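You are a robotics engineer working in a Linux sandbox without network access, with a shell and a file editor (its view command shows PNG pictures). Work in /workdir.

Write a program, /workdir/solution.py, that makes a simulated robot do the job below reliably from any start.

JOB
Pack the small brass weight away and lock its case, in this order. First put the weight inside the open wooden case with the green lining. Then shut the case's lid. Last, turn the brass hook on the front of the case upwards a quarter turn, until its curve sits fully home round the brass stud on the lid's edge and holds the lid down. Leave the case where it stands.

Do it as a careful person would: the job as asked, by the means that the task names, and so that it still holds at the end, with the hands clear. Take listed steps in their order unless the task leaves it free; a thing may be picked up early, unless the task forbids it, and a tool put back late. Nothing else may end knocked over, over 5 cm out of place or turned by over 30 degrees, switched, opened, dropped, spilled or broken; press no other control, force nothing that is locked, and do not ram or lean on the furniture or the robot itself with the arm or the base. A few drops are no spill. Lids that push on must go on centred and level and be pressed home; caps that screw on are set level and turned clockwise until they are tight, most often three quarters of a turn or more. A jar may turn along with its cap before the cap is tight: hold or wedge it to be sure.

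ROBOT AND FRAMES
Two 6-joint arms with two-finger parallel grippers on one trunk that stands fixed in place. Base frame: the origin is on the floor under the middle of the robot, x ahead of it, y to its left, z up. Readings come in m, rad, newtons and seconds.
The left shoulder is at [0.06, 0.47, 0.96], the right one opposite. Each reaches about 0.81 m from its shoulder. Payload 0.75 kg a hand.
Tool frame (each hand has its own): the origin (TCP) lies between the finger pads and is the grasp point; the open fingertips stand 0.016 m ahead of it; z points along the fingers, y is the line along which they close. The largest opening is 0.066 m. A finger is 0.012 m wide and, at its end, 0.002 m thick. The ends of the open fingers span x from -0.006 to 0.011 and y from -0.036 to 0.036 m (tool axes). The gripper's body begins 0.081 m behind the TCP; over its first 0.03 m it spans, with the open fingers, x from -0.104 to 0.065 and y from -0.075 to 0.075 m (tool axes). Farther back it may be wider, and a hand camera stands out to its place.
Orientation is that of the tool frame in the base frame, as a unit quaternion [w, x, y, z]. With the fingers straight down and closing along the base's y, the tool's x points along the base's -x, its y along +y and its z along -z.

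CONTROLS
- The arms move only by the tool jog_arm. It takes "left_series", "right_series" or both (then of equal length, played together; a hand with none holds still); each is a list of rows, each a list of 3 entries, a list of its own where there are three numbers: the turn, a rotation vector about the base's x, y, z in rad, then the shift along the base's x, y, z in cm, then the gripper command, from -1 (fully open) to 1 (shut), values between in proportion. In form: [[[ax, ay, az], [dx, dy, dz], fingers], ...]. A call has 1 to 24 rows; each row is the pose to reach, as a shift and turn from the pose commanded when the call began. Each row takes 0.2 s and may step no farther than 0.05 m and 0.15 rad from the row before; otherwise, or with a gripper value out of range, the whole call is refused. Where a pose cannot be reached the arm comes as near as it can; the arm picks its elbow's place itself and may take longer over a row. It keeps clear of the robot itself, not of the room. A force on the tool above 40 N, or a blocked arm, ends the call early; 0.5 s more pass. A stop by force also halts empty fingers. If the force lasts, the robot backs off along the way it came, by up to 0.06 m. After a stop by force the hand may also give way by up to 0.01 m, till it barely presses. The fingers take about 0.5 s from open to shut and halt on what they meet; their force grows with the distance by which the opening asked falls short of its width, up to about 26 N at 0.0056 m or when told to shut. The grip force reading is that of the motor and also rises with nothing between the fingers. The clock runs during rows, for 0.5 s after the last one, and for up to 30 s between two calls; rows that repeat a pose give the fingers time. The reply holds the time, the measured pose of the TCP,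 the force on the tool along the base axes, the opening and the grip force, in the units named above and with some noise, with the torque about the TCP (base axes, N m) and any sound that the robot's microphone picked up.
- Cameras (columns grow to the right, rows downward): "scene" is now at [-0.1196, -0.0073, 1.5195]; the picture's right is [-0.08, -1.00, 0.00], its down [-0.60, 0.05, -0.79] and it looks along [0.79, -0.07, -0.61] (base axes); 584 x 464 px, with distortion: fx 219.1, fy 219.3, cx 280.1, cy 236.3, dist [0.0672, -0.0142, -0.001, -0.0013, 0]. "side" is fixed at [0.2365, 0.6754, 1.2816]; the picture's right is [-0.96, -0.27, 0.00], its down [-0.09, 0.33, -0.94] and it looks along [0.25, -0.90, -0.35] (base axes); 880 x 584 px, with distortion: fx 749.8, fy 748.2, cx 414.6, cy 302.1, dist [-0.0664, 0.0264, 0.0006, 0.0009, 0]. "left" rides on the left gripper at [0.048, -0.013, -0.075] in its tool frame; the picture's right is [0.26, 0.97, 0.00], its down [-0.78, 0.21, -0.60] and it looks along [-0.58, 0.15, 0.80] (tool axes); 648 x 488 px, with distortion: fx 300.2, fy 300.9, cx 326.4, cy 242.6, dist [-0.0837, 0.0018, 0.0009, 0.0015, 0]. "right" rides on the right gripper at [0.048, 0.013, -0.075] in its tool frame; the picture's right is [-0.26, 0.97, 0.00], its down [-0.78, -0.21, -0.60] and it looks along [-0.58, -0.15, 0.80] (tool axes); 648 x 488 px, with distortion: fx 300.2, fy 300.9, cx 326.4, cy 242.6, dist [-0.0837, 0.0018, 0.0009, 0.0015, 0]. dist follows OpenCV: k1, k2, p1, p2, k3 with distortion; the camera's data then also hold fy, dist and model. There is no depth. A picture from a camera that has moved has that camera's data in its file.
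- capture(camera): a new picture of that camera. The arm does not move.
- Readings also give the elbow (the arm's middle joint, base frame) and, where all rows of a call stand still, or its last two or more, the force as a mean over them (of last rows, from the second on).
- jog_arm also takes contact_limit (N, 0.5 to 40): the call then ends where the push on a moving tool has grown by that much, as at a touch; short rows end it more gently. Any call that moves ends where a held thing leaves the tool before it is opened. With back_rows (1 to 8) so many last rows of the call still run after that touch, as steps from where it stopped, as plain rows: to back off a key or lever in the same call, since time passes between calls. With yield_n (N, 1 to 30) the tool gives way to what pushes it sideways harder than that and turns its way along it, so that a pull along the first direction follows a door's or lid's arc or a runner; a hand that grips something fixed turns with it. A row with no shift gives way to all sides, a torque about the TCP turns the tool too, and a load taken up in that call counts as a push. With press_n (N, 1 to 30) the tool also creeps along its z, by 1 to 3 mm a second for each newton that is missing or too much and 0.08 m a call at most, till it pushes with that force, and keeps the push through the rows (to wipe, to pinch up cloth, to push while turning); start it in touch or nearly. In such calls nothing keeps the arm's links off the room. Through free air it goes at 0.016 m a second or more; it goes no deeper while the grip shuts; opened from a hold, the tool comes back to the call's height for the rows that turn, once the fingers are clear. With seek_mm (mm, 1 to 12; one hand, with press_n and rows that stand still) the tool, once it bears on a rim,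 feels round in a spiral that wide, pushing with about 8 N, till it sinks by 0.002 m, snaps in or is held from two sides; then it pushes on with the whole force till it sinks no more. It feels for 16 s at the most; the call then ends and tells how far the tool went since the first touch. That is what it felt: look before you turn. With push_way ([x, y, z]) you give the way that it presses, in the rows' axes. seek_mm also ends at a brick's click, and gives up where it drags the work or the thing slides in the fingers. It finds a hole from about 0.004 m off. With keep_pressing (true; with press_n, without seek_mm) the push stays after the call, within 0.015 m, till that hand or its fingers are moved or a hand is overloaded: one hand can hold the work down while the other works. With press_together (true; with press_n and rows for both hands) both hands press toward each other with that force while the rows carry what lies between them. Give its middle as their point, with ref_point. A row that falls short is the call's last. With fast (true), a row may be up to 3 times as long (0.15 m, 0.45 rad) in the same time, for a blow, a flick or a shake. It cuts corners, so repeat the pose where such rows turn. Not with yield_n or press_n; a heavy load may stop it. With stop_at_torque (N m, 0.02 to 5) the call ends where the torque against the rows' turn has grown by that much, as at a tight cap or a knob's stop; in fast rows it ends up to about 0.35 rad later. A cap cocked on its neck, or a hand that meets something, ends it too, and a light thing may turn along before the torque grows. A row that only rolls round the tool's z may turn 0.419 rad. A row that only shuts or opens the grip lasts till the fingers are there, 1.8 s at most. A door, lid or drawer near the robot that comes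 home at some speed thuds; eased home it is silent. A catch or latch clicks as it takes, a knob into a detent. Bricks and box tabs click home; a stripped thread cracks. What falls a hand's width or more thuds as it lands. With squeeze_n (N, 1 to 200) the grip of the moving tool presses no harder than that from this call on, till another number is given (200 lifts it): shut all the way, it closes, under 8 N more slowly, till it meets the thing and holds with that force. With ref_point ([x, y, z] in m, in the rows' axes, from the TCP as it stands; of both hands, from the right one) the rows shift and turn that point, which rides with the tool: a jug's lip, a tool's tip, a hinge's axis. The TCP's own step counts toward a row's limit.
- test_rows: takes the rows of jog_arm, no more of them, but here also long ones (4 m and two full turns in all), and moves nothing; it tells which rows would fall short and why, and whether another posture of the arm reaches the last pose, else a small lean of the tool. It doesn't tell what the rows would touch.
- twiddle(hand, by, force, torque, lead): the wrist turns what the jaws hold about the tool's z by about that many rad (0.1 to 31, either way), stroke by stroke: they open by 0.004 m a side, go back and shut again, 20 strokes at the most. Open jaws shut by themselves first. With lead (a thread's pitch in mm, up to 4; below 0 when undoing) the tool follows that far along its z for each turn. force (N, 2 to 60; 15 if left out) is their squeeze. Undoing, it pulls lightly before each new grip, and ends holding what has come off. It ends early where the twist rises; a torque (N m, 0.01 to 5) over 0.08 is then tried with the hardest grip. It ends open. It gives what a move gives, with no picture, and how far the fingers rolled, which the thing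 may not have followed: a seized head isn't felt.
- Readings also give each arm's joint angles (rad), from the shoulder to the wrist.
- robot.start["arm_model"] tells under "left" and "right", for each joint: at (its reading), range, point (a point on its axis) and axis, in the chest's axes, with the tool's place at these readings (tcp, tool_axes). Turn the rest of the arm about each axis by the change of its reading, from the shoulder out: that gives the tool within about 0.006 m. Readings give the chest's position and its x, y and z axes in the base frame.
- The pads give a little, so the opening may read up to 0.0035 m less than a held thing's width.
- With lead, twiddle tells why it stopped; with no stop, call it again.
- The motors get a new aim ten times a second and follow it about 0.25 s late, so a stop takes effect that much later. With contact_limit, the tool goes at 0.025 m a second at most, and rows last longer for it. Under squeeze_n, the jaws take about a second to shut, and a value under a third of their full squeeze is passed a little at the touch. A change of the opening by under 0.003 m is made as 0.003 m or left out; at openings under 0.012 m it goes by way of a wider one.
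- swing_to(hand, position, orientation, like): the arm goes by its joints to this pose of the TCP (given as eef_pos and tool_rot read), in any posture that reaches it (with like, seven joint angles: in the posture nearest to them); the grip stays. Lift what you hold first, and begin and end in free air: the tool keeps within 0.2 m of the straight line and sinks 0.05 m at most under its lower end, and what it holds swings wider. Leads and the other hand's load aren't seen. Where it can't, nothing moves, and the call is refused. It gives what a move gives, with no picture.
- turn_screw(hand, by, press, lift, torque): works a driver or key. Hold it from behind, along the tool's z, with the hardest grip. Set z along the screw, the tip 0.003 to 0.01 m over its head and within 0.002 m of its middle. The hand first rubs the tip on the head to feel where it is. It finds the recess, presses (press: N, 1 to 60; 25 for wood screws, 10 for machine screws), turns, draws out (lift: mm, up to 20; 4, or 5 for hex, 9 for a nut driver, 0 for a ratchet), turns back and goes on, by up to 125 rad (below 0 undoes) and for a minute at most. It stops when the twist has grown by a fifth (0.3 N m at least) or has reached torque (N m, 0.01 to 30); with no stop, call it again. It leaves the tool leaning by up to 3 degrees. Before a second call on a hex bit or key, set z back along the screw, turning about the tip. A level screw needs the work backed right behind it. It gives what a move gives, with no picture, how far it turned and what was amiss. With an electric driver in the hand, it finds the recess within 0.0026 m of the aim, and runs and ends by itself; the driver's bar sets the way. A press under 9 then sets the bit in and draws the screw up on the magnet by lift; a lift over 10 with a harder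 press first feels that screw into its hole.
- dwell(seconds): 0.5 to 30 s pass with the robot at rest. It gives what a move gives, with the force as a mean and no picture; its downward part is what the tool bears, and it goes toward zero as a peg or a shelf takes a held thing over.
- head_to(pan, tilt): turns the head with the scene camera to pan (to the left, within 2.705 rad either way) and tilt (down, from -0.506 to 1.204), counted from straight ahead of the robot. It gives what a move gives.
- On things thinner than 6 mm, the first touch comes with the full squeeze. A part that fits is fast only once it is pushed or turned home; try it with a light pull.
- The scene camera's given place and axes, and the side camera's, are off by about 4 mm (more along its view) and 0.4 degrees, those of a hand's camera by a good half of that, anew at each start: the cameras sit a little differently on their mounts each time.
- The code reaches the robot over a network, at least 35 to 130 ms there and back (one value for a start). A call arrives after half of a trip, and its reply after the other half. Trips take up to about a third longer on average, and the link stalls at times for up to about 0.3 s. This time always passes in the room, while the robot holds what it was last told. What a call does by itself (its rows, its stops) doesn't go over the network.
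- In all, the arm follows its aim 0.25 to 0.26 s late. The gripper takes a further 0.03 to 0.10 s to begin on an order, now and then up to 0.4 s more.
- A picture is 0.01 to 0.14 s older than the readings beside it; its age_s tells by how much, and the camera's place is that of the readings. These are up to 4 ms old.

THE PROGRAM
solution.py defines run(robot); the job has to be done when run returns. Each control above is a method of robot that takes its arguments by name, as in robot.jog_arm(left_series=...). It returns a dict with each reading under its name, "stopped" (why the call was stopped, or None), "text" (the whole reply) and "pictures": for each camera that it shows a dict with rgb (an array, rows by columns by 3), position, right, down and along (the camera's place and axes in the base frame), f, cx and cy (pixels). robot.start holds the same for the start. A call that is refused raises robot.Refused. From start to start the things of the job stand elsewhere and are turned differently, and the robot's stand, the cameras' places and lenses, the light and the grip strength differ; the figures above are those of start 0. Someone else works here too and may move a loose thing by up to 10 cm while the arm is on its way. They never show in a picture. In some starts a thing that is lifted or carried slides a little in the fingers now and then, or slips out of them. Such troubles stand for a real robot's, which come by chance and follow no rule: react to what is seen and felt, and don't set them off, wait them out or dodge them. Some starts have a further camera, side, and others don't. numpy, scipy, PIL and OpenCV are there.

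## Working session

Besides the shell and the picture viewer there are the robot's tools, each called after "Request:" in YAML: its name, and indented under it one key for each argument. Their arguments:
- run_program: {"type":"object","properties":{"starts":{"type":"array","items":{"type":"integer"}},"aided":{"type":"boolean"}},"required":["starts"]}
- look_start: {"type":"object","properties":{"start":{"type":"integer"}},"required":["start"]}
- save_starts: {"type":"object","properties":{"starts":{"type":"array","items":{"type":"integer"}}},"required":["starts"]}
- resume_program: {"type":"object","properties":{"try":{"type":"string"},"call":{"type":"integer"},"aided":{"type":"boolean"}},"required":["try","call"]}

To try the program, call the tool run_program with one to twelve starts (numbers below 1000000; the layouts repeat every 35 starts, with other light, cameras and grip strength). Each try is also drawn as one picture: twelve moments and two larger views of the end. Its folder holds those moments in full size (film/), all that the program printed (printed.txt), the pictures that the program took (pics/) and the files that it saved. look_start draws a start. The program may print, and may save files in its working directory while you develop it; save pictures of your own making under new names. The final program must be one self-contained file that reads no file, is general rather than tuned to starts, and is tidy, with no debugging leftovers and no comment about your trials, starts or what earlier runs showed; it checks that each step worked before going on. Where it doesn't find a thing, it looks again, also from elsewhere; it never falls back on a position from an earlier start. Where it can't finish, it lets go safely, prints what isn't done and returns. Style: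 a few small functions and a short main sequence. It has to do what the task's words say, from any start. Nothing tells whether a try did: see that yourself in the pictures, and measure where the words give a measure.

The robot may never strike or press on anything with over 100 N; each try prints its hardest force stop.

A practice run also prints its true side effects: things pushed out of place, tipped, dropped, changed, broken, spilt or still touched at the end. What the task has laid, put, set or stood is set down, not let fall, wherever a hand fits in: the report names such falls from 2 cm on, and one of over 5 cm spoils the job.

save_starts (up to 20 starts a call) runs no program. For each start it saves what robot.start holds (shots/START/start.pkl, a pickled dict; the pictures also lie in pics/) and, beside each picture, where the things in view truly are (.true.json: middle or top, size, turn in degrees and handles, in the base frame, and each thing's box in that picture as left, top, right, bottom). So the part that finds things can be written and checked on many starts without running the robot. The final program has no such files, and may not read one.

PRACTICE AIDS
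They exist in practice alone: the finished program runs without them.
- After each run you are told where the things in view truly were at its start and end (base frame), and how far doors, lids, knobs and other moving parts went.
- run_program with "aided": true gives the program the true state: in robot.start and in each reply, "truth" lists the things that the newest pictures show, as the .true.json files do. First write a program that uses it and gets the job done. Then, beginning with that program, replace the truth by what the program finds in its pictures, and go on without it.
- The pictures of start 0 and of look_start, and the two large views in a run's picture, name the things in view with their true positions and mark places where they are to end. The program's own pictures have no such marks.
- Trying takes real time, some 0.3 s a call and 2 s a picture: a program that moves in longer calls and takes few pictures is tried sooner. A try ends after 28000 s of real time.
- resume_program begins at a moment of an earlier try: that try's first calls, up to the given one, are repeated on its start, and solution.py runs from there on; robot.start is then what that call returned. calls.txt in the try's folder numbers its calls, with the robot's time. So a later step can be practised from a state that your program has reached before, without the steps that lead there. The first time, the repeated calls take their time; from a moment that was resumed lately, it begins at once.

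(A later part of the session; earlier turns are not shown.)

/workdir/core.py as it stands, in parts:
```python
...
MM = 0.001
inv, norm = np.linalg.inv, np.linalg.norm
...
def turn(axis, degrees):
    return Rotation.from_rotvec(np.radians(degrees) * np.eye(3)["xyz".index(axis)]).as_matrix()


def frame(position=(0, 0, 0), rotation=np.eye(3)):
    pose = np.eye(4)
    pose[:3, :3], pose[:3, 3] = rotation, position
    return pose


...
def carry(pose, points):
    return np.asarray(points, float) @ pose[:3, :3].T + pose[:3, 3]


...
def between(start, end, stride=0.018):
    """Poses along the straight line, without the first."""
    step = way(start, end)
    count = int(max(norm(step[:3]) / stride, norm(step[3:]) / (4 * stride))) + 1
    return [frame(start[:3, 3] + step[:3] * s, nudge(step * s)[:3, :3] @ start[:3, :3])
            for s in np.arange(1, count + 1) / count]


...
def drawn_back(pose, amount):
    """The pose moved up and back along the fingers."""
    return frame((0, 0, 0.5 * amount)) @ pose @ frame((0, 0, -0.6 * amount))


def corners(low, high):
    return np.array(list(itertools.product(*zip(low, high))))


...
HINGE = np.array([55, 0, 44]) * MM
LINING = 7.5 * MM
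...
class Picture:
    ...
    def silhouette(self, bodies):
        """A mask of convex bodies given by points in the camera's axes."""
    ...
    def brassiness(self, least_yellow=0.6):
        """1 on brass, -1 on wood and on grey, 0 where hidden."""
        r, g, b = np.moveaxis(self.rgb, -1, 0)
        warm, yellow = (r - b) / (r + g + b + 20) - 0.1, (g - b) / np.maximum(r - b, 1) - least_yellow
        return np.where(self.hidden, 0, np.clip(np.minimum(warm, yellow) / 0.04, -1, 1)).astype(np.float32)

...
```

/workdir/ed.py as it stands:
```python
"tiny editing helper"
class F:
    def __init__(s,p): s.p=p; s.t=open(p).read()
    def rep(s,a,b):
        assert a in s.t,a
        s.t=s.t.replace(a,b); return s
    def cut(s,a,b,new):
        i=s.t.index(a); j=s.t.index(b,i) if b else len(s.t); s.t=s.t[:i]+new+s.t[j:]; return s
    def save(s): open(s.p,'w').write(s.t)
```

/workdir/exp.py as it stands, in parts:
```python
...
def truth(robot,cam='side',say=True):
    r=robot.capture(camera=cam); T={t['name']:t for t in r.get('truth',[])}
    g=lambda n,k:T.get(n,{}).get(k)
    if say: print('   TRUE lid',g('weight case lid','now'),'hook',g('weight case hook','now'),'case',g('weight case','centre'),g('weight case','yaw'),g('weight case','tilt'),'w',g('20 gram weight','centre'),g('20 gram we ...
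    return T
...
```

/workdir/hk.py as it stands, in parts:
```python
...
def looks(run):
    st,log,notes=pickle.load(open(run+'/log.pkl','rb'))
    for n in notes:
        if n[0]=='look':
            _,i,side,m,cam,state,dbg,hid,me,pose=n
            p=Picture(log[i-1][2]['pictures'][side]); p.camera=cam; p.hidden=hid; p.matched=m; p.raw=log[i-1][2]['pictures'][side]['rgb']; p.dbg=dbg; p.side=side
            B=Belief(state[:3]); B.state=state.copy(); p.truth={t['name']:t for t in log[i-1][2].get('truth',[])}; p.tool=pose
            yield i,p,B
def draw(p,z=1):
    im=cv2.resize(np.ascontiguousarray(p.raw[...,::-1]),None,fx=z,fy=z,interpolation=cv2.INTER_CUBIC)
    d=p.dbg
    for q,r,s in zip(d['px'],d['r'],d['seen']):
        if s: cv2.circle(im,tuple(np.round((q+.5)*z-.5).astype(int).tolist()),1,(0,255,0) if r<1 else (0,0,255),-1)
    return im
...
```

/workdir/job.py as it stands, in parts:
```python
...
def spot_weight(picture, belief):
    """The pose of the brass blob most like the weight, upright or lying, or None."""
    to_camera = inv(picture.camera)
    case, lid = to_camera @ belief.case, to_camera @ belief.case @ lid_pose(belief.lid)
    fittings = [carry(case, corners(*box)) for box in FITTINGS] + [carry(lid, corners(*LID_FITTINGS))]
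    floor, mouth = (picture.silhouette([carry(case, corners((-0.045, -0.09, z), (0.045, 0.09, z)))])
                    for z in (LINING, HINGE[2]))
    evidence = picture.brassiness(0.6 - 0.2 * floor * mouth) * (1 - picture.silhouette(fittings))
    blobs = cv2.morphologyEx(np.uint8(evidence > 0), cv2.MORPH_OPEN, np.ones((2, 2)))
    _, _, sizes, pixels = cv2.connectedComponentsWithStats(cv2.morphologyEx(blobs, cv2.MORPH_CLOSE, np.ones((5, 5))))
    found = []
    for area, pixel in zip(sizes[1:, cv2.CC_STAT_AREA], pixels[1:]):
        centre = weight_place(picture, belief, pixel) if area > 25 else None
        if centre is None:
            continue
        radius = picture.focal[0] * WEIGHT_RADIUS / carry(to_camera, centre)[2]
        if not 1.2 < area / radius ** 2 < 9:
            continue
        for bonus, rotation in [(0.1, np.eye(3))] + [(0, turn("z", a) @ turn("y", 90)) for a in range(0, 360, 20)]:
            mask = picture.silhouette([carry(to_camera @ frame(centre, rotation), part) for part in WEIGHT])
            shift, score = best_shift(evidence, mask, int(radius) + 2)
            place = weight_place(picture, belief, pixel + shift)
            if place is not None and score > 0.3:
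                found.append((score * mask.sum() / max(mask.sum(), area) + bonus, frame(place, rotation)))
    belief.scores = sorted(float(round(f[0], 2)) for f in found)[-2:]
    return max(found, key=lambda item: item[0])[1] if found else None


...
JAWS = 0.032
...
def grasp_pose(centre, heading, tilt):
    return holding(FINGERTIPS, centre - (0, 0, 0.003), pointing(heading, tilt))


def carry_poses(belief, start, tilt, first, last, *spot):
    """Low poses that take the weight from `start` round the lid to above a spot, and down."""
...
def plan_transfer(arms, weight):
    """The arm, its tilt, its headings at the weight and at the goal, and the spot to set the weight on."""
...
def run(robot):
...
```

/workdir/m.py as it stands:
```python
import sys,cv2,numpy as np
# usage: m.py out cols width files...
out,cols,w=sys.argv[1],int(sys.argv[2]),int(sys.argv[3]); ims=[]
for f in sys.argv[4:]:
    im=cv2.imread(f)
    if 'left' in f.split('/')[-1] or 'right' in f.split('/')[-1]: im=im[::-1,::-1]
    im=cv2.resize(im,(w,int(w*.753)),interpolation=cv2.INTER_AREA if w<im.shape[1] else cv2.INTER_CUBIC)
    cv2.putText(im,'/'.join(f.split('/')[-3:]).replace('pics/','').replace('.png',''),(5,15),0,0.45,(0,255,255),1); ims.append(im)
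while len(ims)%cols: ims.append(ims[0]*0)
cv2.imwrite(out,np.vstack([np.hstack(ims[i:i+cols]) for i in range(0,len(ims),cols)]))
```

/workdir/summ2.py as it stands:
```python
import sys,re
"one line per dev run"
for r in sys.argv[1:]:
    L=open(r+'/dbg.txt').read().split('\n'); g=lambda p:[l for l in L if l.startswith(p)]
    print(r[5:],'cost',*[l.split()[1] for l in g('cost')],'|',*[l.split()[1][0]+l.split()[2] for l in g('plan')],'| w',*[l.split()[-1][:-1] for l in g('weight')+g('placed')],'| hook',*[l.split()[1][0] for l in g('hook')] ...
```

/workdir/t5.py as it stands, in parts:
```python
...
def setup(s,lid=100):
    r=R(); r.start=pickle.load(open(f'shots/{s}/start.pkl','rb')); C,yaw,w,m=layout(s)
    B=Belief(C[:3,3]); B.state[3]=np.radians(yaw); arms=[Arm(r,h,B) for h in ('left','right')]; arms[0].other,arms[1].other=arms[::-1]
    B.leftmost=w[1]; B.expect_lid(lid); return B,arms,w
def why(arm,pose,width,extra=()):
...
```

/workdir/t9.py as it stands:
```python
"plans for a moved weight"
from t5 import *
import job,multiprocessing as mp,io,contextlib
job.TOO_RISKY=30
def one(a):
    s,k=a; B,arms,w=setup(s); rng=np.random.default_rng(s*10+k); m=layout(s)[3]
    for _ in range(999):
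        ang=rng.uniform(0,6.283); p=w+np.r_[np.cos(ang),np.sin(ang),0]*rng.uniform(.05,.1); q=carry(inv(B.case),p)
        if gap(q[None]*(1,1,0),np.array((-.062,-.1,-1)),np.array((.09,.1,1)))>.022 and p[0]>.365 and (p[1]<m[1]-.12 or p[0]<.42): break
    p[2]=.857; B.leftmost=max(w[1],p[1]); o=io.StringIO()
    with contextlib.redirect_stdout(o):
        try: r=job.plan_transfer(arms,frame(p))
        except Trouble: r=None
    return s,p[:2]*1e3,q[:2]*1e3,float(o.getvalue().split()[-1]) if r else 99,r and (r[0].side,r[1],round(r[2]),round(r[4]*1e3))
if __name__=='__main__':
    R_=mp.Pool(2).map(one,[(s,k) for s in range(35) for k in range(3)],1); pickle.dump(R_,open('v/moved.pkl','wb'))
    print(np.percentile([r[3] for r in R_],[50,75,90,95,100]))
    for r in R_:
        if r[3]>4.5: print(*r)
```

Request:
run_program:
  starts: [54,89,50,66,38,58,103,68,69,41]
  aided: true

```text
start 54: the program ran to its end; ended at 331 s after 127 calls; force stops 0; side effects: none; picture: runs/023_start54/film.png
truly, at the start (base frame, m): 20 gram weight middle [0.59, 0.199, 0.86], turned -14.0 degrees; weight case middle [0.446, 0.092, 0.872], turned -104.0 degrees; weight case lid middle [0.516, 0.074, 0.947], turned to 100.0 degrees (shut 0.0, open 100.0); weight case hook middle [0.375, 0.05, 0.873], turned to 90.0 degrees (shut 0.0, open 90.0); travelling microscope screw drum middle [0.554, 0.368, 1.12], turned to 0.0 degrees (shut 0.0, open 3600.0); travelling microscope cover middle [0.733, 0.392, 1.06], its own corners [[0.981, 0.544, 0.85], [0.513, 0.555, 0.85], [0.509, 0.258, 0.877], [0.967, 0.309, 0.915]], 23% lying open
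truly, at the end (base frame, m): 20 gram weight middle [0.435, 0.102, 0.868], turned 53.0 degrees; weight case middle [0.447, 0.093, 0.872], turned -105.0 degrees; weight case lid middle [0.447, 0.093, 0.902], turned to -0.0 degrees (shut 0.0, open 100.0); weight case hook middle [0.378, 0.061, 0.889], turned to 0.0 degrees (shut 0.0, open 90.0); travelling microscope screw drum middle [0.554, 0.368, 1.12], turned to 0.0 degrees (shut 0.0, open 3600.0)
truly, parts that move: weight case lid turns from 0 (shut) to 100 (open) degrees: 100 at the start, -0 to 100 on the way, -0 at the end; weight case hook turns from 0 (shut) to 90 (open) degrees: 90 at the start, -0 to 90 on the way, 0 at the end; travelling microscope screw drum turns from 0 (shut) to 3600 (open) degrees: 0 at the start, 0 to 0 on the way, 0 at the end; microscope bench third top drawer slides from 0 (shut) to 370 (open) mm: 0 at the start, 0 to 0 on the way, 0 at the end; travelling microscope carriage slides from 0 (shut) to 50 (open) mm: 0 at the start, 0 to 0 on the way, 0 at the end; microscope bench third upper drawer slides from 0 (shut) to 370 (open) mm: 0 at the start, 0 to 0 on the way, 0 at the end
Done.

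start 89: the program ran to its end; ended at 323 s after 121 calls; force stops 0; side effects: none; picture: runs/023_start89/film.png
truly, at the start (base frame, m): 20 gram weight middle [0.59, 0.199, 0.86], turned -14.0 degrees; weight case middle [0.446, 0.092, 0.872], turned -104.0 degrees; weight case lid middle [0.516, 0.074, 0.947], turned to 100.0 degrees (shut 0.0, open 100.0); weight case hook middle [0.375, 0.05, 0.873], turned to 90.0 degrees (shut 0.0, open 90.0); travelling microscope screw drum middle [0.554, 0.368, 1.12], turned to 0.0 degrees (shut 0.0, open 3600.0)
truly, at the end (base frame, m): 20 gram weight middle [0.44, 0.1, 0.868], turned 50.0 degrees; weight case middle [0.446, 0.092, 0.872], turned -104.0 degrees; weight case lid middle [0.446, 0.092, 0.902], turned to -0.0 degrees (shut 0.0, open 100.0); weight case hook middle [0.378, 0.06, 0.889], turned to 0.0 degrees (shut 0.0, open 90.0); travelling microscope screw drum middle [0.554, 0.368, 1.12], turned to 0.0 degrees (shut 0.0, open 3600.0)
truly, parts that move: weight case lid turns from 0 (shut) to 100 (open) degrees: 100 at the start, -0 to 100 on the way, -0 at the end; weight case hook turns from 0 (shut) to 90 (open) degrees: 90 at the start, -0 to 90 on the way, 0 at the end; travelling microscope screw drum turns from 0 (shut) to 3600 (open) degrees: 0 at the start, 0 to 0 on the way, 0 at the end; microscope bench third top drawer slides from 0 (shut) to 370 (open) mm: 0 at the start, 0 to 0 on the way, 0 at the end; travelling microscope carriage slides from 0 (shut) to 50 (open) mm: 0 at the start, 0 to 0 on the way, 0 at the end; microscope bench third upper drawer slides from 0 (shut) to 370 (open) mm: 0 at the start, 0 to 0 on the way, 0 at the end
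Done.

start 50: the program ran to its end; ended at 292 s after 116 calls; force stops 0; side effects: none; picture: runs/023_start50/film.png
truly, at the start (base frame, m): 20 gram weight middle [0.448, 0.062, 0.86], turned 130.0 degrees; weight case middle [0.596, 0.024, 0.872], turned -76.0 degrees; weight case lid middle [0.666, 0.042, 0.947], turned to 100.0 degrees (shut 0.0, open 100.0); weight case hook middle [0.554, -0.047, 0.873], turned to 90.0 degrees (shut 0.0, open 90.0); travelling microscope screw drum middle [0.554, 0.368, 1.12], turned to 0.0 degrees (shut 0.0, open 3600.0)
truly, at the end (base frame, m): 20 gram weight middle [0.599, 0.061, 0.868], turned 118.0 degrees; weight case middle [0.599, 0.028, 0.872], turned -75.0 degrees; weight case lid middle [0.599, 0.028, 0.902], turned to -0.0 degrees (shut 0.0, open 100.0); weight case hook middle [0.556, -0.035, 0.889], turned to 0.0 degrees (shut 0.0, open 90.0); travelling microscope screw drum middle [0.554, 0.368, 1.12], turned to 0.0 degrees (shut 0.0, open 3600.0)
truly, parts that move: weight case lid turns from 0 (shut) to 100 (open) degrees: 100 at the start, -0 to 100 on the way, -0 at the end; weight case hook turns from 0 (shut) to 90 (open) degrees: 90 at the start, -0 to 90 on the way, 0 at the end; travelling microscope screw drum turns from 0 (shut) to 3600 (open) degrees: 0 at the start, 0 to 0 on the way, 0 at the end; microscope bench third top drawer slides from 0 (shut) to 370 (open) mm: 0 at the start, 0 to 0 on the way, 0 at the end; microscope bench third upper drawer slides from 0 (shut) to 370 (open) mm: 0 at the start, 0 to 0 on the way, 0 at the end; travelling microscope carriage slides from 0 (shut) to 50 (open) mm: 0 at the start, 0 to 0 on the way, 0 at the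 end
Done.

start 66: the program ran to its end; ended at 323 s after 122 calls; force stops 0; side effects: none; picture: runs/023_start66/film.png
truly, at the start (base frame, m): 20 gram weight middle [0.424, 0.242, 0.86], turned 84.0 degrees; weight case middle [0.599, 0.131, 0.872], turned -101.0 degrees; weight case lid middle [0.67, 0.118, 0.947], turned to 100.0 degrees (shut 0.0, open 100.0); weight case hook middle [0.531, 0.085, 0.873], turned to 90.0 degrees (shut 0.0, open 90.0); travelling microscope screw drum middle [0.554, 0.418, 1.12], turned to 0.0 degrees (shut 0.0, open 3600.0)
truly, at the end (base frame, m): 20 gram weight middle [0.608, 0.138, 0.868], turned 69.0 degrees; weight case middle [0.599, 0.13, 0.872], turned -100.0 degrees; weight case lid middle [0.599, 0.13, 0.902], turned to -0.0 degrees (shut 0.0, open 100.0); weight case hook middle [0.533, 0.093, 0.889], turned to 0.0 degrees (shut 0.0, open 90.0); travelling microscope screw drum middle [0.554, 0.418, 1.12], turned to 0.0 degrees (shut 0.0, open 3600.0)
truly, parts that move: weight case lid turns from 0 (shut) to 100 (open) degrees: 100 at the start, -0 to 100 on the way, -0 at the end; weight case hook turns from 0 (shut) to 90 (open) degrees: 90 at the start, -0 to 90 on the way, 0 at the end; travelling microscope screw drum turns from 0 (shut) to 3600 (open) degrees: 0 at the start, 0 to 0 on the way, 0 at the end; microscope bench third top drawer slides from 0 (shut) to 370 (open) mm: 0 at the start, 0 to 0 on the way, 0 at the end; travelling microscope carriage slides from 0 (shut) to 50 (open) mm: 0 at the start, 0 to 0 on the way, 0 at the end; travelling microscope zero button slides from 0 (shut) to 3 (open) mm: -0 at the start, -0 to -0 on the way, -0 at the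 end; microscope bench third upper drawer slides from 0 (shut) to 370 (open) mm: 0 at the start, 0 to 0 on the way, 0 at the end
Done.

start 38: the program ran to its end; ended at 317 s after 135 calls; force stops 0; side effects: none; picture: runs/023_start38/film.png
truly, at the start (base frame, m): 20 gram weight middle [0.488, 0.19, 0.86], turned -74.0 degrees; weight case middle [0.6, -0.075, 0.872], turned -86.0 degrees; weight case lid middle [0.672, -0.07, 0.947], turned to 100.0 degrees (shut 0.0, open 100.0); weight case hook middle [0.546, -0.137, 0.873], turned to 90.0 degrees (shut 0.0, open 90.0); travelling microscope screw drum middle [0.554, 0.368, 1.12], turned to 0.0 degrees (shut 0.0, open 3600.0)
truly, at the end (base frame, m): 20 gram weight middle [0.598, -0.041, 0.868], turned -155.0 degrees; weight case middle [0.602, -0.07, 0.872], turned -86.0 degrees; weight case lid middle [0.602, -0.07, 0.902], turned to -0.0 degrees (shut 0.0, open 100.0); weight case hook middle [0.547, -0.123, 0.889], turned to 0.0 degrees (shut 0.0, open 90.0); travelling microscope screw drum middle [0.554, 0.368, 1.12], turned to 0.0 degrees (shut 0.0, open 3600.0)
truly, parts that move: weight case lid turns from 0 (shut) to 100 (open) degrees: 100 at the start, -0 to 100 on the way, -0 at the end; weight case hook turns from 0 (shut) to 90 (open) degrees: 90 at the start, -0 to 90 on the way, 0 at the end; travelling microscope screw drum turns from 0 (shut) to 3600 (open) degrees: 0 at the start, 0 to 0 on the way, 0 at the end; microscope bench third top drawer slides from 0 (shut) to 370 (open) mm: 0 at the start, 0 to 0 on the way, 0 at the end; microscope bench third upper drawer slides from 0 (shut) to 370 (open) mm: 0 at the start, 0 to 0 on the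 way, 0 at the end; travelling microscope carriage slides from 0 (shut) to 50 (open) mm: 0 at the start, 0 to 0 on the way, 0 at the end
Done.

start 58: the program ran to its end; ended at 282 s after 109 calls; force stops 0; side effects: none; picture: runs/023_start58/film.png
truly, at the start (base frame, m): 20 gram weight middle [0.595, 0.202, 0.86], turned -62.0 degrees; weight case middle [0.467, 0.051, 0.872], turned -78.0 degrees; weight case lid middle [0.538, 0.066, 0.947], turned to 100.0 degrees (shut 0.0, open 100.0); weight case hook middle [0.422, -0.019, 0.873], turned to 90.0 degrees (shut 0.0, open 90.0); objective pot cap middle [0.41, 0.96, 0.893], turned 180.0 degrees; objective pot middle [0.41, 0.96, 0.873], turned 180.0 degrees; travelling microscope screw drum middle [0.554, 0.418, 1.12], turned to 1.4 degrees (shut 0.0, open 3600.0); 10x eyepiece middle [0.645, 0.928, 1.221], turned -90.0 degrees; 10x eyepiece middle [0.645, 0.992, 1.221], turned -90.0 degrees
truly, at the end (base frame, m): 20 gram weight middle [0.471, 0.063, 0.868], turned -20.0 degrees; weight case middle [0.471, 0.053, 0.872], turned -77.0 degrees; weight case lid middle [0.471, 0.053, 0.902], turned to -0.0 degrees (shut 0.0, open 100.0); weight case hook middle [0.425, -0.008, 0.889], turned to 0.0 degrees (shut 0.0, open 90.0); travelling microscope screw drum middle [0.554, 0.418, 1.12], turned to 1.4 degrees (shut 0.0, open 3600.0)
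truly, parts that move: weight case lid turns from 0 (shut) to 100 (open) degrees: 100 at the start, -0 to 100 on the way, -0 at the end; weight case hook turns from 0 (shut) to 90 (open) degrees: 90 at the start, -0 to 90 on the way, 0 at the end; travelling microscope screw drum turns from 0 (shut) to 3600 (open) degrees: 1.4 at the start, 1.4 to 1.4 on the way, 1.4 at the end; travelling microscope zero button slides from 0 (shut) to 3 (open) mm: -0 at the start, -0 to -0 on the way, -0 at the end; travelling microscope carriage slides from 0 (shut) to 50 (open) mm: 0 at the start, 0 to 0 on the way, 0 at the end; microscope bench third top drawer slides from 0 (shut) to 370 (open) mm: 0 at the start, 0 to 0 on the way, 0 at the end; microscope bench third upper drawer slides from 0 (shut) to 370 (open) mm: 0 at the start, 0 to 0 on the way, 0 at the end
Done.

start 103: the program ran to its end; ended at 338 s after 137 calls; force stops 0; side effects: none; picture: runs/023_start103/film.png
truly, at the start (base frame, m): 20 gram weight middle [0.46, 0.069, 0.86], turned -33.0 degrees; weight case middle [0.584, -0.036, 0.872], turned -92.0 degrees; weight case lid middle [0.656, -0.038, 0.947], turned to 100.0 degrees (shut 0.0, open 100.0); weight case hook middle [0.524, -0.092, 0.873], turned to 90.0 degrees (shut 0.0, open 90.0); travelling microscope screw drum middle [0.554, 0.268, 1.12], turned to 0.0 degrees (shut 0.0, open 3600.0)
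truly, at the end (base frame, m): 20 gram weight middle [0.609, -0.072, 0.868], turned -76.0 degrees; weight case middle [0.588, -0.033, 0.872], turned -92.0 degrees; weight case lid middle [0.588, -0.033, 0.902], turned to -0.0 degrees (shut 0.0, open 100.0); weight case hook middle [0.528, -0.079, 0.889], turned to 0.0 degrees (shut 0.0, open 90.0); travelling microscope screw drum middle [0.554, 0.268, 1.12], turned to 0.0 degrees (shut 0.0, open 3600.0)
truly, parts that move: weight case lid turns from 0 (shut) to 100 (open) degrees: 100 at the start, -0 to 100 on the way, -0 at the end; weight case hook turns from 0 (shut) to 90 (open) degrees: 90 at the start, -0 to 90 on the way, 0 at the end; travelling microscope screw drum turns from 0 (shut) to 3600 (open) degrees: 0 at the start, 0 to 0 on the way, 0 at the end; microscope bench third top drawer slides from 0 (shut) to 370 (open) mm: 0 at the start, 0 to 0 on the way, 0 at the end; microscope bench third upper drawer slides from 0 (shut) to 370 (open) mm: 0 at the start, 0 to 0 on the way, 0 at the end; travelling microscope carriage slides from 0 (shut) to 50 (open) mm: 0 at the start, 0 to 0 on the way, 0 at the end
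pack_weight: the weight is not seen where it was put
Done.

start 68: the program ran to its end; ended at 356 s after 145 calls; force stops 0; side effects: none; picture: runs/023_start68/film.png
truly, at the start (base frame, m): 20 gram weight middle [0.46, 0.069, 0.86], turned -33.0 degrees; weight case middle [0.584, -0.036, 0.872], turned -92.0 degrees; weight case lid middle [0.656, -0.038, 0.947], turned to 100.0 degrees (shut 0.0, open 100.0); weight case hook middle [0.524, -0.093, 0.873], turned to 90.0 degrees (shut 0.0, open 90.0); travelling microscope screw drum middle [0.554, 0.268, 1.12], turned to 0.0 degrees (shut 0.0, open 3600.0)
truly, at the end (base frame, m): 20 gram weight middle [0.607, -0.071, 0.868], turned -88.0 degrees; weight case middle [0.589, -0.033, 0.872], turned -92.0 degrees; weight case lid middle [0.588, -0.033, 0.902], turned to -0.0 degrees (shut 0.0, open 100.0); weight case hook middle [0.529, -0.08, 0.889], turned to 0.0 degrees (shut 0.0, open 90.0); travelling microscope screw drum middle [0.554, 0.268, 1.12], turned to 0.0 degrees (shut 0.0, open 3600.0)
truly, parts that move: weight case lid turns from 0 (shut) to 100 (open) degrees: 100 at the start, -0 to 100 on the way, -0 at the end; weight case hook turns from 0 (shut) to 90 (open) degrees: 90 at the start, -0 to 90 on the way, 0 at the end; travelling microscope screw drum turns from 0 (shut) to 3600 (open) degrees: 0 at the start, 0 to 0 on the way, 0 at the end; microscope bench third top drawer slides from 0 (shut) to 370 (open) mm: 0 at the start, 0 to 0 on the way, 0 at the end; microscope bench third upper drawer slides from 0 (shut) to 370 (open) mm: 0 at the start, 0 to 0 on the way, 0 at the end; travelling microscope carriage slides from 0 (shut) to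 50 (open) mm: 0 at the start, 0 to 0 on the way, 0 at the end
pack_weight: the weight is not seen where it was put
Done.

start 69: the program ran to its end; ended at 282 s after 119 calls; force stops 0; side effects: none; picture: runs/023_start69/film.png
truly, at the start (base frame, m): 20 gram weight middle [0.465, -0.013, 0.86], turned 106.0 degrees; weight case middle [0.582, -0.074, 0.872], turned -102.0 degrees; weight case lid middle [0.653, -0.09, 0.947], turned to 100.0 degrees (shut 0.0, open 100.0); weight case hook middle [0.512, -0.119, 0.873], turned to 90.0 degrees (shut 0.0, open 90.0); travelling microscope screw drum middle [0.554, 0.268, 1.12], turned to 0.0 degrees (shut 0.0, open 3600.0)
truly, at the end (base frame, m): 20 gram weight middle [0.591, -0.102, 0.868], turned 49.0 degrees; weight case middle [0.585, -0.072, 0.872], turned -102.0 degrees; weight case lid middle [0.584, -0.072, 0.902], turned to -0.0 degrees (shut 0.0, open 100.0); weight case hook middle [0.517, -0.107, 0.889], turned to 0.0 degrees (shut 0.0, open 90.0); travelling microscope screw drum middle [0.554, 0.268, 1.12], turned to 0.0 degrees (shut 0.0, open 3600.0)
truly, parts that move: weight case lid turns from 0 (shut) to 100 (open) degrees: 100 at the start, -0 to 100 on the way, -0 at the end; weight case hook turns from 0 (shut) to 90 (open) degrees: 90 at the start, -0 to 90 on the way, 0 at the end; travelling microscope screw drum turns from 0 (shut) to 3600 (open) degrees: 0 at the start, 0 to 0 on the way, 0 at the end; microscope bench third top drawer slides from 0 (shut) to 370 (open) mm: 0 at the start, 0 to 0 on the way, 0 at the end; microscope bench third upper drawer slides from 0 (shut) to 370 (open) mm: 0 at the start, 0 to 0 on the way, 0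 at the end; travelling microscope carriage slides from 0 (shut) to 50 (open) mm: 0 at the start, 0 to 0 on the way, 0 at the end
Done.

start 41: the program ran to its end; ended at 274 s after 112 calls; force stops 0; side effects: none; picture: runs/023_start41/film.png
truly, at the start (base frame, m): 20 gram weight middle [0.458, 0.19, 0.86], turned -99.0 degrees; weight case middle [0.56, -0.001, 0.872], turned -84.0 degrees; weight case lid middle [0.632, 0.007, 0.947], turned to 100.0 degrees (shut 0.0, open 100.0); weight case hook middle [0.508, -0.065, 0.873], turned to 90.0 degrees (shut 0.0, open 90.0); travelling microscope screw drum middle [0.554, 0.368, 1.12], turned to 0.0 degrees (shut 0.0, open 3600.0)
truly, at the end (base frame, m): 20 gram weight middle [0.567, 0.031, 0.868], turned -111.0 degrees; weight case middle [0.565, 0.004, 0.872], turned -84.0 degrees; weight case lid middle [0.564, 0.004, 0.902], turned to -0.0 degrees (shut 0.0, open 100.0); weight case hook middle [0.512, -0.051, 0.889], turned to 0.0 degrees (shut 0.0, open 90.0); travelling microscope screw drum middle [0.554, 0.368, 1.12], turned to 0.0 degrees (shut 0.0, open 3600.0)
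truly, parts that move: weight case lid turns from 0 (shut) to 100 (open) degrees: 100 at the start, -0 to 100 on the way, -0 at the end; weight case hook turns from 0 (shut) to 90 (open) degrees: 90 at the start, -0 to 90 on the way, 0 at the end; travelling microscope screw drum turns from 0 (shut) to 3600 (open) degrees: 0 at the start, 0 to 0 on the way, 0 at the end; microscope bench third top drawer slides from 0 (shut) to 370 (open) mm: 0 at the start, 0 to 0 on the way, 0 at the end; microscope bench third upper drawer slides from 0 (shut) to 370 (open) mm: 0 at the start, 0 to 0 on the way, 0 at the end; travelling microscope carriage slides from 0 (shut) to 50 (open) mm: 0 at the start, 0 to 0 on the way, 0 at the end
Done.
```

```bash
cd /workdir; python3 summ2.py runs/023_*; cat v/t9.out; python3 - <<'E'
from hk import *
ims=[]
for run in('023_start103','023_start68'):
    L=[(i,p,B) for i,p,B in looks('runs/'+run)]
    i,p,B=[l for l in L if l[1].truth.get('20 gram weight',{}).get('centre',[0,0,0])[2]==0.868 or l[0]>42][0]; print(i)
    ims.append(draw(p)[::-1,::-1])
cv2.imwrite('v/a.png',np.hstack(ims))
E
```

```text
023_start103 cost 2.15 0.79 2.67 | r42 | w 0.95 0.94 | hook r -1/0.65/0.9 92/0.7/1.4 90/0.73/1.2 | nomatch
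023_start38 cost 3.36 1.52 0.78 2.62 | l32 r32 | w 0.92 0.93 0.96 0.98 0.9 0.96 | hook r 1/0.72/0.6 93/0.62/1.2 95/0.58/1.3 | nomatch 27:0.3
023_start41 cost 2.23 0.79 2.35 | l32 | w 0.99 0.99 0.98 | hook r -3/0.66/0.7 89/0.64/1.0 91/0.63/0.9 | nomatch 53:0.17
023_start50 cost 2.62 2.19 2.45 | l32 | w 0.93 0.98 0.87 | hook r 0/0.68/1.0 91/0.69/1.2 92/0.66/1.2 | nomatch
023_start54 cost 3.11 0.74 2.32 | l22 | w 0.99 0.97 0.91 | hook l -1/0.6/0.3 91/0.69/0.6 94/0.65/0.7 | nomatch 29:0.24 33:0.08
023_start58 cost 6.55 0.77 2.21 | l22 | w 0.95 0.95 0.9 | hook r -1/0.7/1.3 92/0.62/1.3 92/0.66/1.3 | nomatch 26:0.14 31:0.1
023_start66 cost 1.34 1.91 2.74 | l32 | w 0.88 0.91 0.92 | hook l 0/0.51/0.6 93/0.55/0.9 92/0.61/0.9 | nomatch 23:0.58
023_start68 cost 2.21 0.78 2.42 | r42 | w 0.92 0.91 | hook r -2/0.7/1.3 89/0.67/1.4 91/0.71/1.2 | nomatch
023_start69 cost 1.51 0.83 3.31 | r32 | w 0.89 0.9 0.93 | hook r 0/0.72/0.3 92/0.73/0.8 89/0.71/1.0 | nomatch
023_start89 cost 3.09 0.74 2.28 | l22 | w 0.95 0.99 0.91 | hook l -1/0.68/1.1 92/0.73/1.1 89/0.73/1.1 | nomatch
42
49
```

View /workdir/v/a.png

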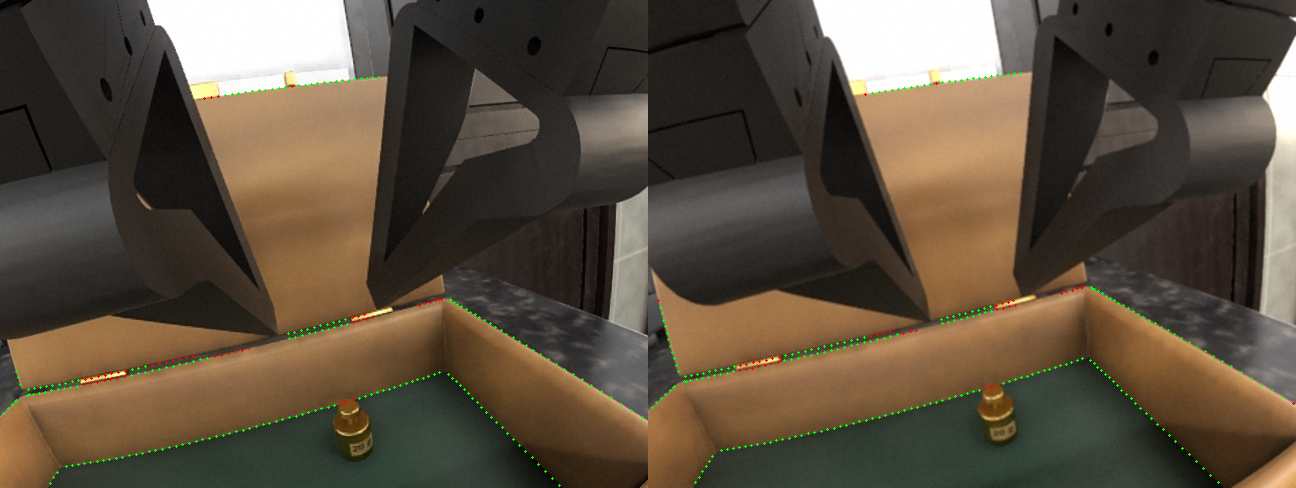

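```bash
cd /workdir && python3 - <<'E'
from hk import *
ims=[]
for run,call in(('023_start103',42),('023_start68',49)):
    i,p,B=[l for l in looks('runs/'+run) if l[0]==call][0]
    to_camera=inv(p.camera); case=to_camera@B.case
    floor,mouth=(p.silhouette([carry(case,corners((-0.045,-0.09,z),(0.045,0.09,z)))]) for z in (LINING,HINGE[2]))
    ev=p.brassiness(0.6-0.2*floor*mouth); im=np.uint8(np.dstack([ev*127+128]*3)); im[...,2]=np.maximum(im[...,2],80*floor*mouth); im[...,0]=np.maximum(im[...,0],80*floor)
    ims.append(im[::-1,::-1])
cv2.imwrite('v/a.png',np.hstack(ims))
E
```

```text
(no output)
```

View /workdir/v/a.png

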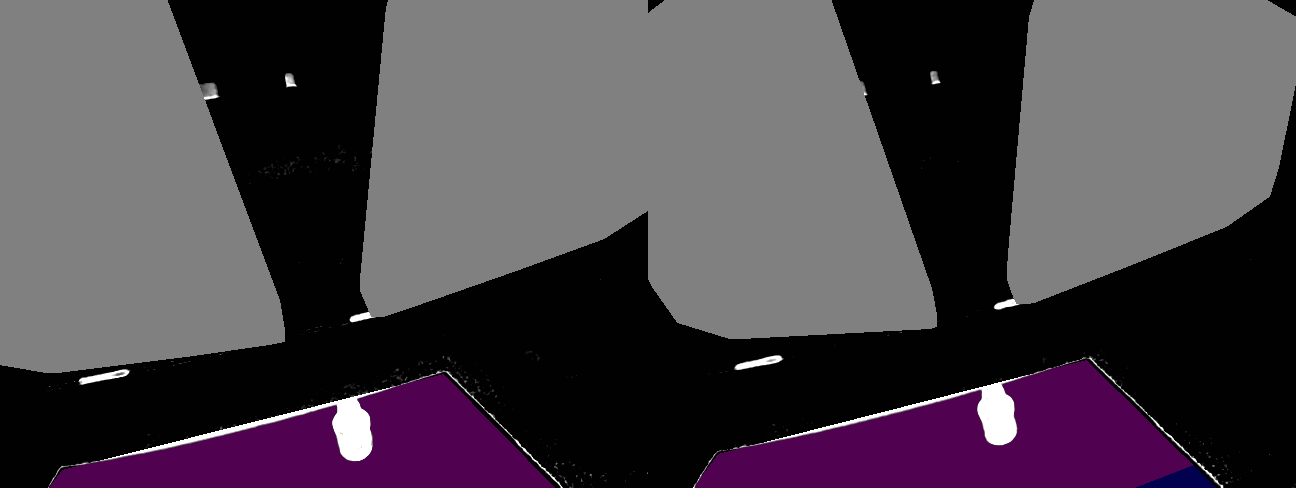

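```bash
cd /workdir && cp job.py job_023.py && python3 - <<'E'
from ed import F
F('job.py').rep('''    evidence = picture.brassiness(0.6 - 0.2 * floor * mouth) * (1 - picture.silhouette(fittings))
''','''    lining = cv2.erode(floor * mouth, np.ones((15, 15), np.uint8))
    evidence = picture.brassiness(0.6 - 0.2 * lining) * (1 - picture.silhouette(fittings))
''').save()
E
cat > t10.py <<'E'
"regression of spot_weight on logged looks"
from hk import *
import glob,job_023,multiprocessing as mp
def one(run):
    out=[]; last=None
    for i,p,B in looks(run):
        if B.lid<90 or not p.truth.get('weight case'): continue
        c=p.truth['weight case']; C=frame(np.array(c['centre'])-(0,0,.022),turn('z',c['yaw']+90)); w=p.truth.get('20 gram weight')
        if w and w['centre'][2]>.875: continue
        t=carry(inv(C),w['centre'])[:2] if w else None; row=[run[5:],i,t is not None and abs(t[0])<.047 and abs(t[1])<.092,t is not None]
        for m in(job_023,job):
            f=m.spot_weight(p,B); row.append(None if f is None else 99. if t is None else norm(carry(inv(B.case),f[:3,3])[:2]-t)*1e3)
        out.append(row)
    return out
if __name__=='__main__':
    R=sum(mp.Pool(2).map(one,sorted(glob.glob('runs/019*')+glob.glob('runs/02[0-3]*')),1),[]); pickle.dump(R,open('v/t10.pkl','wb'))
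    for ins in(False,True):
        S=[r for r in R if r[2]==ins and r[3]]; print('inside' if ins else 'outside',len(S),[(sum(r[k] is not None for r in S),sum((r[k] or 0)>12 for r in S)) for k in(4,5)])
    for r in R:
        if (r[4] is None)!=(r[5] is None) or (r[5] or 0)>12: print(r[0],r[1],r[2],r[3],*[v and round(v) for v in r[4:]])
E
cat v/t9.out; OMP_NUM_THREADS=1 timeout 570 python3 t10.py
```

```text
outside 389 [(248, np.int64(0)), (248, np.int64(0))]
inside 191 [(69, np.int64(0)), (68, np.int64(0))]
019_start26 46 True True 7 None
019_start33 44 True True None 0
019_start33 54 True True 0 None
019_start34 52 True True 3 None
023_start103 42 True True None 1
023_start68 49 True True None 1
023_start68 59 True True 2 None
```

```bash
cd /workdir && python3 - <<'E'
from ed import F
F('job.py').rep('''    lining = cv2.erode(floor * mouth, np.ones((15, 15), np.uint8))
    evidence = picture.brassiness(0.6 - 0.2 * lining) * (1 - picture.silhouette(fittings))
''','''    evidence = picture.brassiness(0.6 - 0.2 * floor * mouth) * (1 - picture.silhouette(fittings))
''').rep('''    floor, mouth = (picture.silhouette([carry(case, corners((-0.045, -0.09, z), (0.045, 0.09, z)))])
                    for z in (LINING, HINGE[2]))''','''    floor, mouth = (picture.silhouette([carry(case, corners((-0.045, y, z), (0.045, y + 0.03, z)))
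                                        for y in np.arange(-0.09, 0.07, 0.03)]) for z in (LINING, HINGE[2]))''').save()
E
cat v/t9.out; OMP_NUM_THREADS=1 timeout 570 python3 t10.py
```

```text
outside 389 [(248, np.int64(0)), (248, np.int64(0))]
inside 191 [(69, np.int64(0)), (72, np.int64(0))]
019_start33 44 True True None 0
023_start103 42 True True None 1
023_start68 49 True True None 1
```

```bash
cd /workdir; for i in $(seq 55); do pgrep -f t9.py >/dev/null || break; sleep 10; done; cat v/t9.out; grep -h ^cost runs/015_start23/dbg.txt runs/014_start23/dbg.txt | head -4; cat t7.py; ps aux | grep t9 | head -3
```

```text
[ 1.61  2.04  2.96  3.45 27.19]
1 [649.09 225.51] [ 99.09 125.51] 5.49 ('left', 42, -49, 20)
19 [678.33 183.62] [203.53 144.74] 4.56 ('left', 42, -43, 20)
23 [670.7  205.93] [231.64 108.81] 27.19 ('left', 32, -64, 13)
cost 6.56
cost 0.89
cost 2.25
cost 2.74
from t5 import *
import hk
def one(s):
    B,arms,w=setup(s); w=w+[0,0,.007]; o=io.StringIO()
    with contextlib.redirect_stdout(o):
        try: a,*p=plan_transfer(arms,frame(w))
        except Trouble as e: return f'{s} {e}'
        ps=carry_poses(B,w,*p); g=grasp_pose(w,p[1],p[0]); print(a.side,np.round(np.array(p)*(1,1,1,1e3,1e3)))
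        print('  pick',why(a,g,JAWS),'| up',why(a,ps[0],JAWS))
        print('  carry',max((why(a,q,JAWS) for q in between(*ps[:2],.02)+between(*ps[1:3],.02)),key=lambda t:float((t.split(':')+['0'])[1].split()[0])),'| place',why(a,ps[3],JAWS))
        for x in arms: x.joints=x.posture(rest_pose(x))
        a.joints=a.posture(B.case@frame((-.1,.05*a.sign,.09),pointing(-15*a.sign,40))); a.width=JAWS; t=time.time()
        r=a.route(drawn_back(g,.07)); ob=[(p,np.subtract(l,.008),np.add(h,.008)) for p,l,h in B.obstacles()]; print('  route',len(r),round(max(a.risk(q,JAWS,ob) for q in r),2),round(max(a.risk(q,JAWS,B.obstacles()) for q in r),2),round(time.time()-t,1))
    return f'{s} '+o.getvalue().replace('\n',' ',1).rstrip()
if __name__=='__main__':
    for l in Pool().map(one,[int(a) for a in sys.argv[1:]],1): print(l)
agent     6439  0.0  0.0   4320  2656 ?        S    06:28   0:00 grep t9
```

```bash
cd /workdir && cat > t11.py <<'E'
from t5 import *
import job; job.TOO_RISKY=60
def one(a):
    s,p=a; B,arms,w=setup(s); w=np.r_[p,857]*MM; B.leftmost=max(B.leftmost,w[1]); o=io.StringIO()
    with contextlib.redirect_stdout(o):
        a,*p=job.plan_transfer(arms,frame(w))
        ps=carry_poses(B,w,*p); g=grasp_pose(w,p[1],p[0]); print(a.side,np.round(np.array(p)*(1,1,1,1e3,1e3)))
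        print('  back',why(a,drawn_back(g,.07),JAWS),'\n  pick',why(a,g,JAWS),'| up',why(a,ps[0],JAWS))
        print('  carry',max((why(a,q,JAWS) for q in between(*ps[:2],.02)+between(*ps[1:3],.02)),key=lambda t:float((t.split(':')+['0'])[1].split()[0])),'| place',why(a,ps[3],JAWS))
    return f'{s} {w*1e3} '+o.getvalue().replace('\n',' ',1).rstrip()
if __name__=='__main__':
    for l in Pool(2).map(one,[(23,(595,202)),(23,(670,206)),(23,(640,230)),(23,(630,160)),(19,(640,150)),(19,(620,230))],1): print(l)
E
OMP_NUM_THREADS=1 python3 t11.py
```

```text
multiprocessing.pool.RemoteTraceback: 
"""
Traceback (most recent call last):
  File "/workdir/t11.py", line 6, in one
    a,*p=job.plan_transfer(arms,frame(w))
         ~~~~~~~~~~~~~~~~~^^^^^^^^^^^^^^^
  File "/workdir/job.py", line 222, in plan_transfer
    return safest(plans)
  File "/workdir/job.py", line 171, in safest
    raise Trouble("there is no safe way")
core.Trouble: there is no safe way
"""

The above exception was the direct cause of the following exception:

Traceback (most recent call last):
  File "/workdir/t11.py", line 12, in <module>
    for l in Pool(2).map(one,[(23,(595,202)),(23,(670,206)),(23,(640,230)),(23,(630,160)),(19,(640,150)),(19,(620,230))],1): print(l)
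             ~~~~~~~~~~~^^^^^^^^^^^^^^^^^^^^^^^^^^^^^^^^^^^^^^^^^^^^^^^^^^^^^^^^^^^^^^^^^^^^^^^^^^^^^^^^^^^^^^^^^^^^^^^^^^^
core.Trouble: there is no safe way
```

```bash
cd /workdir && sed -i 's/job.TOO_RISKY=60/job.TOO_RISKY=2000/' t11.py && OMP_NUM_THREADS=1 python3 t11.py 2>&1 | tail -40; python3 m.py v/a.png 2 640 runs/023_start58/pics/000_scene.png $(ls runs/023_start58/pics/0[23]*_left.png | head -5)
```

```text
23 [595. 202. 857.] cost 3.56 left [ 22. -72. -35.   2.  -2.]
  back q [ 20  40  53  18  73 -56] n1A:1.0 n0H:0.4 n0F:0.3 n1H:0.2 
  pick q [ 21  46  57  19  64 -58] n0H:0.9 o7F:0.4 n1A:0.3 n0F:0.2 | up q [ 21  44  51  18  72 -55] n0H:0.6 n1A:0.3 n0F:0.2 o4H:0.2
  carry q [ 40  24  85   8  50 -20] o4H:1.5 | place q [47 38 71 -6 50 15] o5F:0.5 o4H:0.5 o0F:0.4 o6H:0.2
23 [670. 206. 857.] cost 25.63 left [ 32. -64.  -1.  13.  15.]
  back q [ 15  52  36  25  72 -53] n1A:13.5 n1H:3.0 elbow:2.1 n0H:0.8 
  pick q [ 17  59  35  26  65 -54] n1A:4.2 elbow:2.3 n0H:1.3 n1H:0.6 | up q [ 17  60  23  24  75 -49] elbow:19.1 n1A:4.2 n0H:1.0 n1H:0.6
  carry q [ 25  27  83  27  47 -54] o4F:11.2 n0H:0.4 n0F:0.1 | place q [ 52  37  75 -32  51  68] o5F:0.6 o4H:0.2 o0F:0.1
23 [640. 230. 857.] cost 2.84 left [ 32. -31.  -1.   3.   1.]
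  back q [ 20  32  72   8  45 -15] n0H:0.6 n0F:0.4 n1H:0.1 
  pick q [ 21  41  70   9  38 -16] n0H:1.2 o7F:0.4 n0F:0.3 n0A:0.2 | up q [ 21  37  66   8  46 -14] n0H:0.6 n0F:0.3
  carry q [ 24  28  82   6  39 -10] o4H:4.8 n0H:0.5 n0F:0.2 | place q [ 54  39  73 -32  53  69] o5F:0.6 o0F:0.5
23 [630. 160. 857.] cost 71.54 left [ 52. -74. -21.  -9.  -7.]
  back q [ 13  41  67  56  56 -87] n1A:45.4 n1H:19.1 n0H:1.7 n0F:0.4 
  pick q [ 16  50  63  59  51 -90] n1A:10.0 n0H:1.8 n1H:1.4 n0A:1.2 | up q [ 16  45  60  54  55 -82] n1A:10.5 n1H:1.4 n0H:0.5 n0A:0.1
  carry q [ 20  32  84  62  46 -92] o4F:91.2 n1A:0.6 n0H:0.4 n1H:0.4 | place q [ 56  31  97 -79  28 101] o0F:3.9 o5F:0.7 o3H:0.2 o0H:0.2
19 [640. 150. 857.] cost 35.59 left [ 42. -83. -14.  19.   7.]
  back q [ 15  55  35  40  75 -73] n1A:18.8 elbow:2.5 n1H:1.4 n0H:0.9 
  pick q [ 18  62  34  40  69 -75] n1A:3.8 elbow:2.9 n0H:0.6 o7F:0.5 | up q [ 18  61  24  38  77 -68] elbow:15.9 n1A:3.7 o4H:0.8 n0H:0.3
  carry q [ 19  33  77  45  58 -85] o4F:57.1 n1A:2.1 n1H:1.0 n0H:0.7 | place q [ 52  27  97 -53  31  79] o5F:0.6 o0H:0.2 o0F:0.1
19 [620. 230. 857.] cost 2.36 left [ 22. -54. -14.  -9.   5.]
  back q [ 18  39  56  14  68 -39] n0H:0.4 n0F:0.4 n1A:0.3 
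  pick q [ 19  45  58  14  59 -40] n0H:0.7 o7F:0.4 n0F:0.2 n1A:0.2 | up q [ 19  43  52  13  67 -38] n0H:0.5 n0F:0.2 n1A:0.2 elbow:0.1
  carry q [ 20  30  74  14  57 -40] n0H:0.9 n0F:0.4 n1A:0.1 | place q [ 49  29  87 -17  47  45] o5F:0.5 o4H:0.2
```

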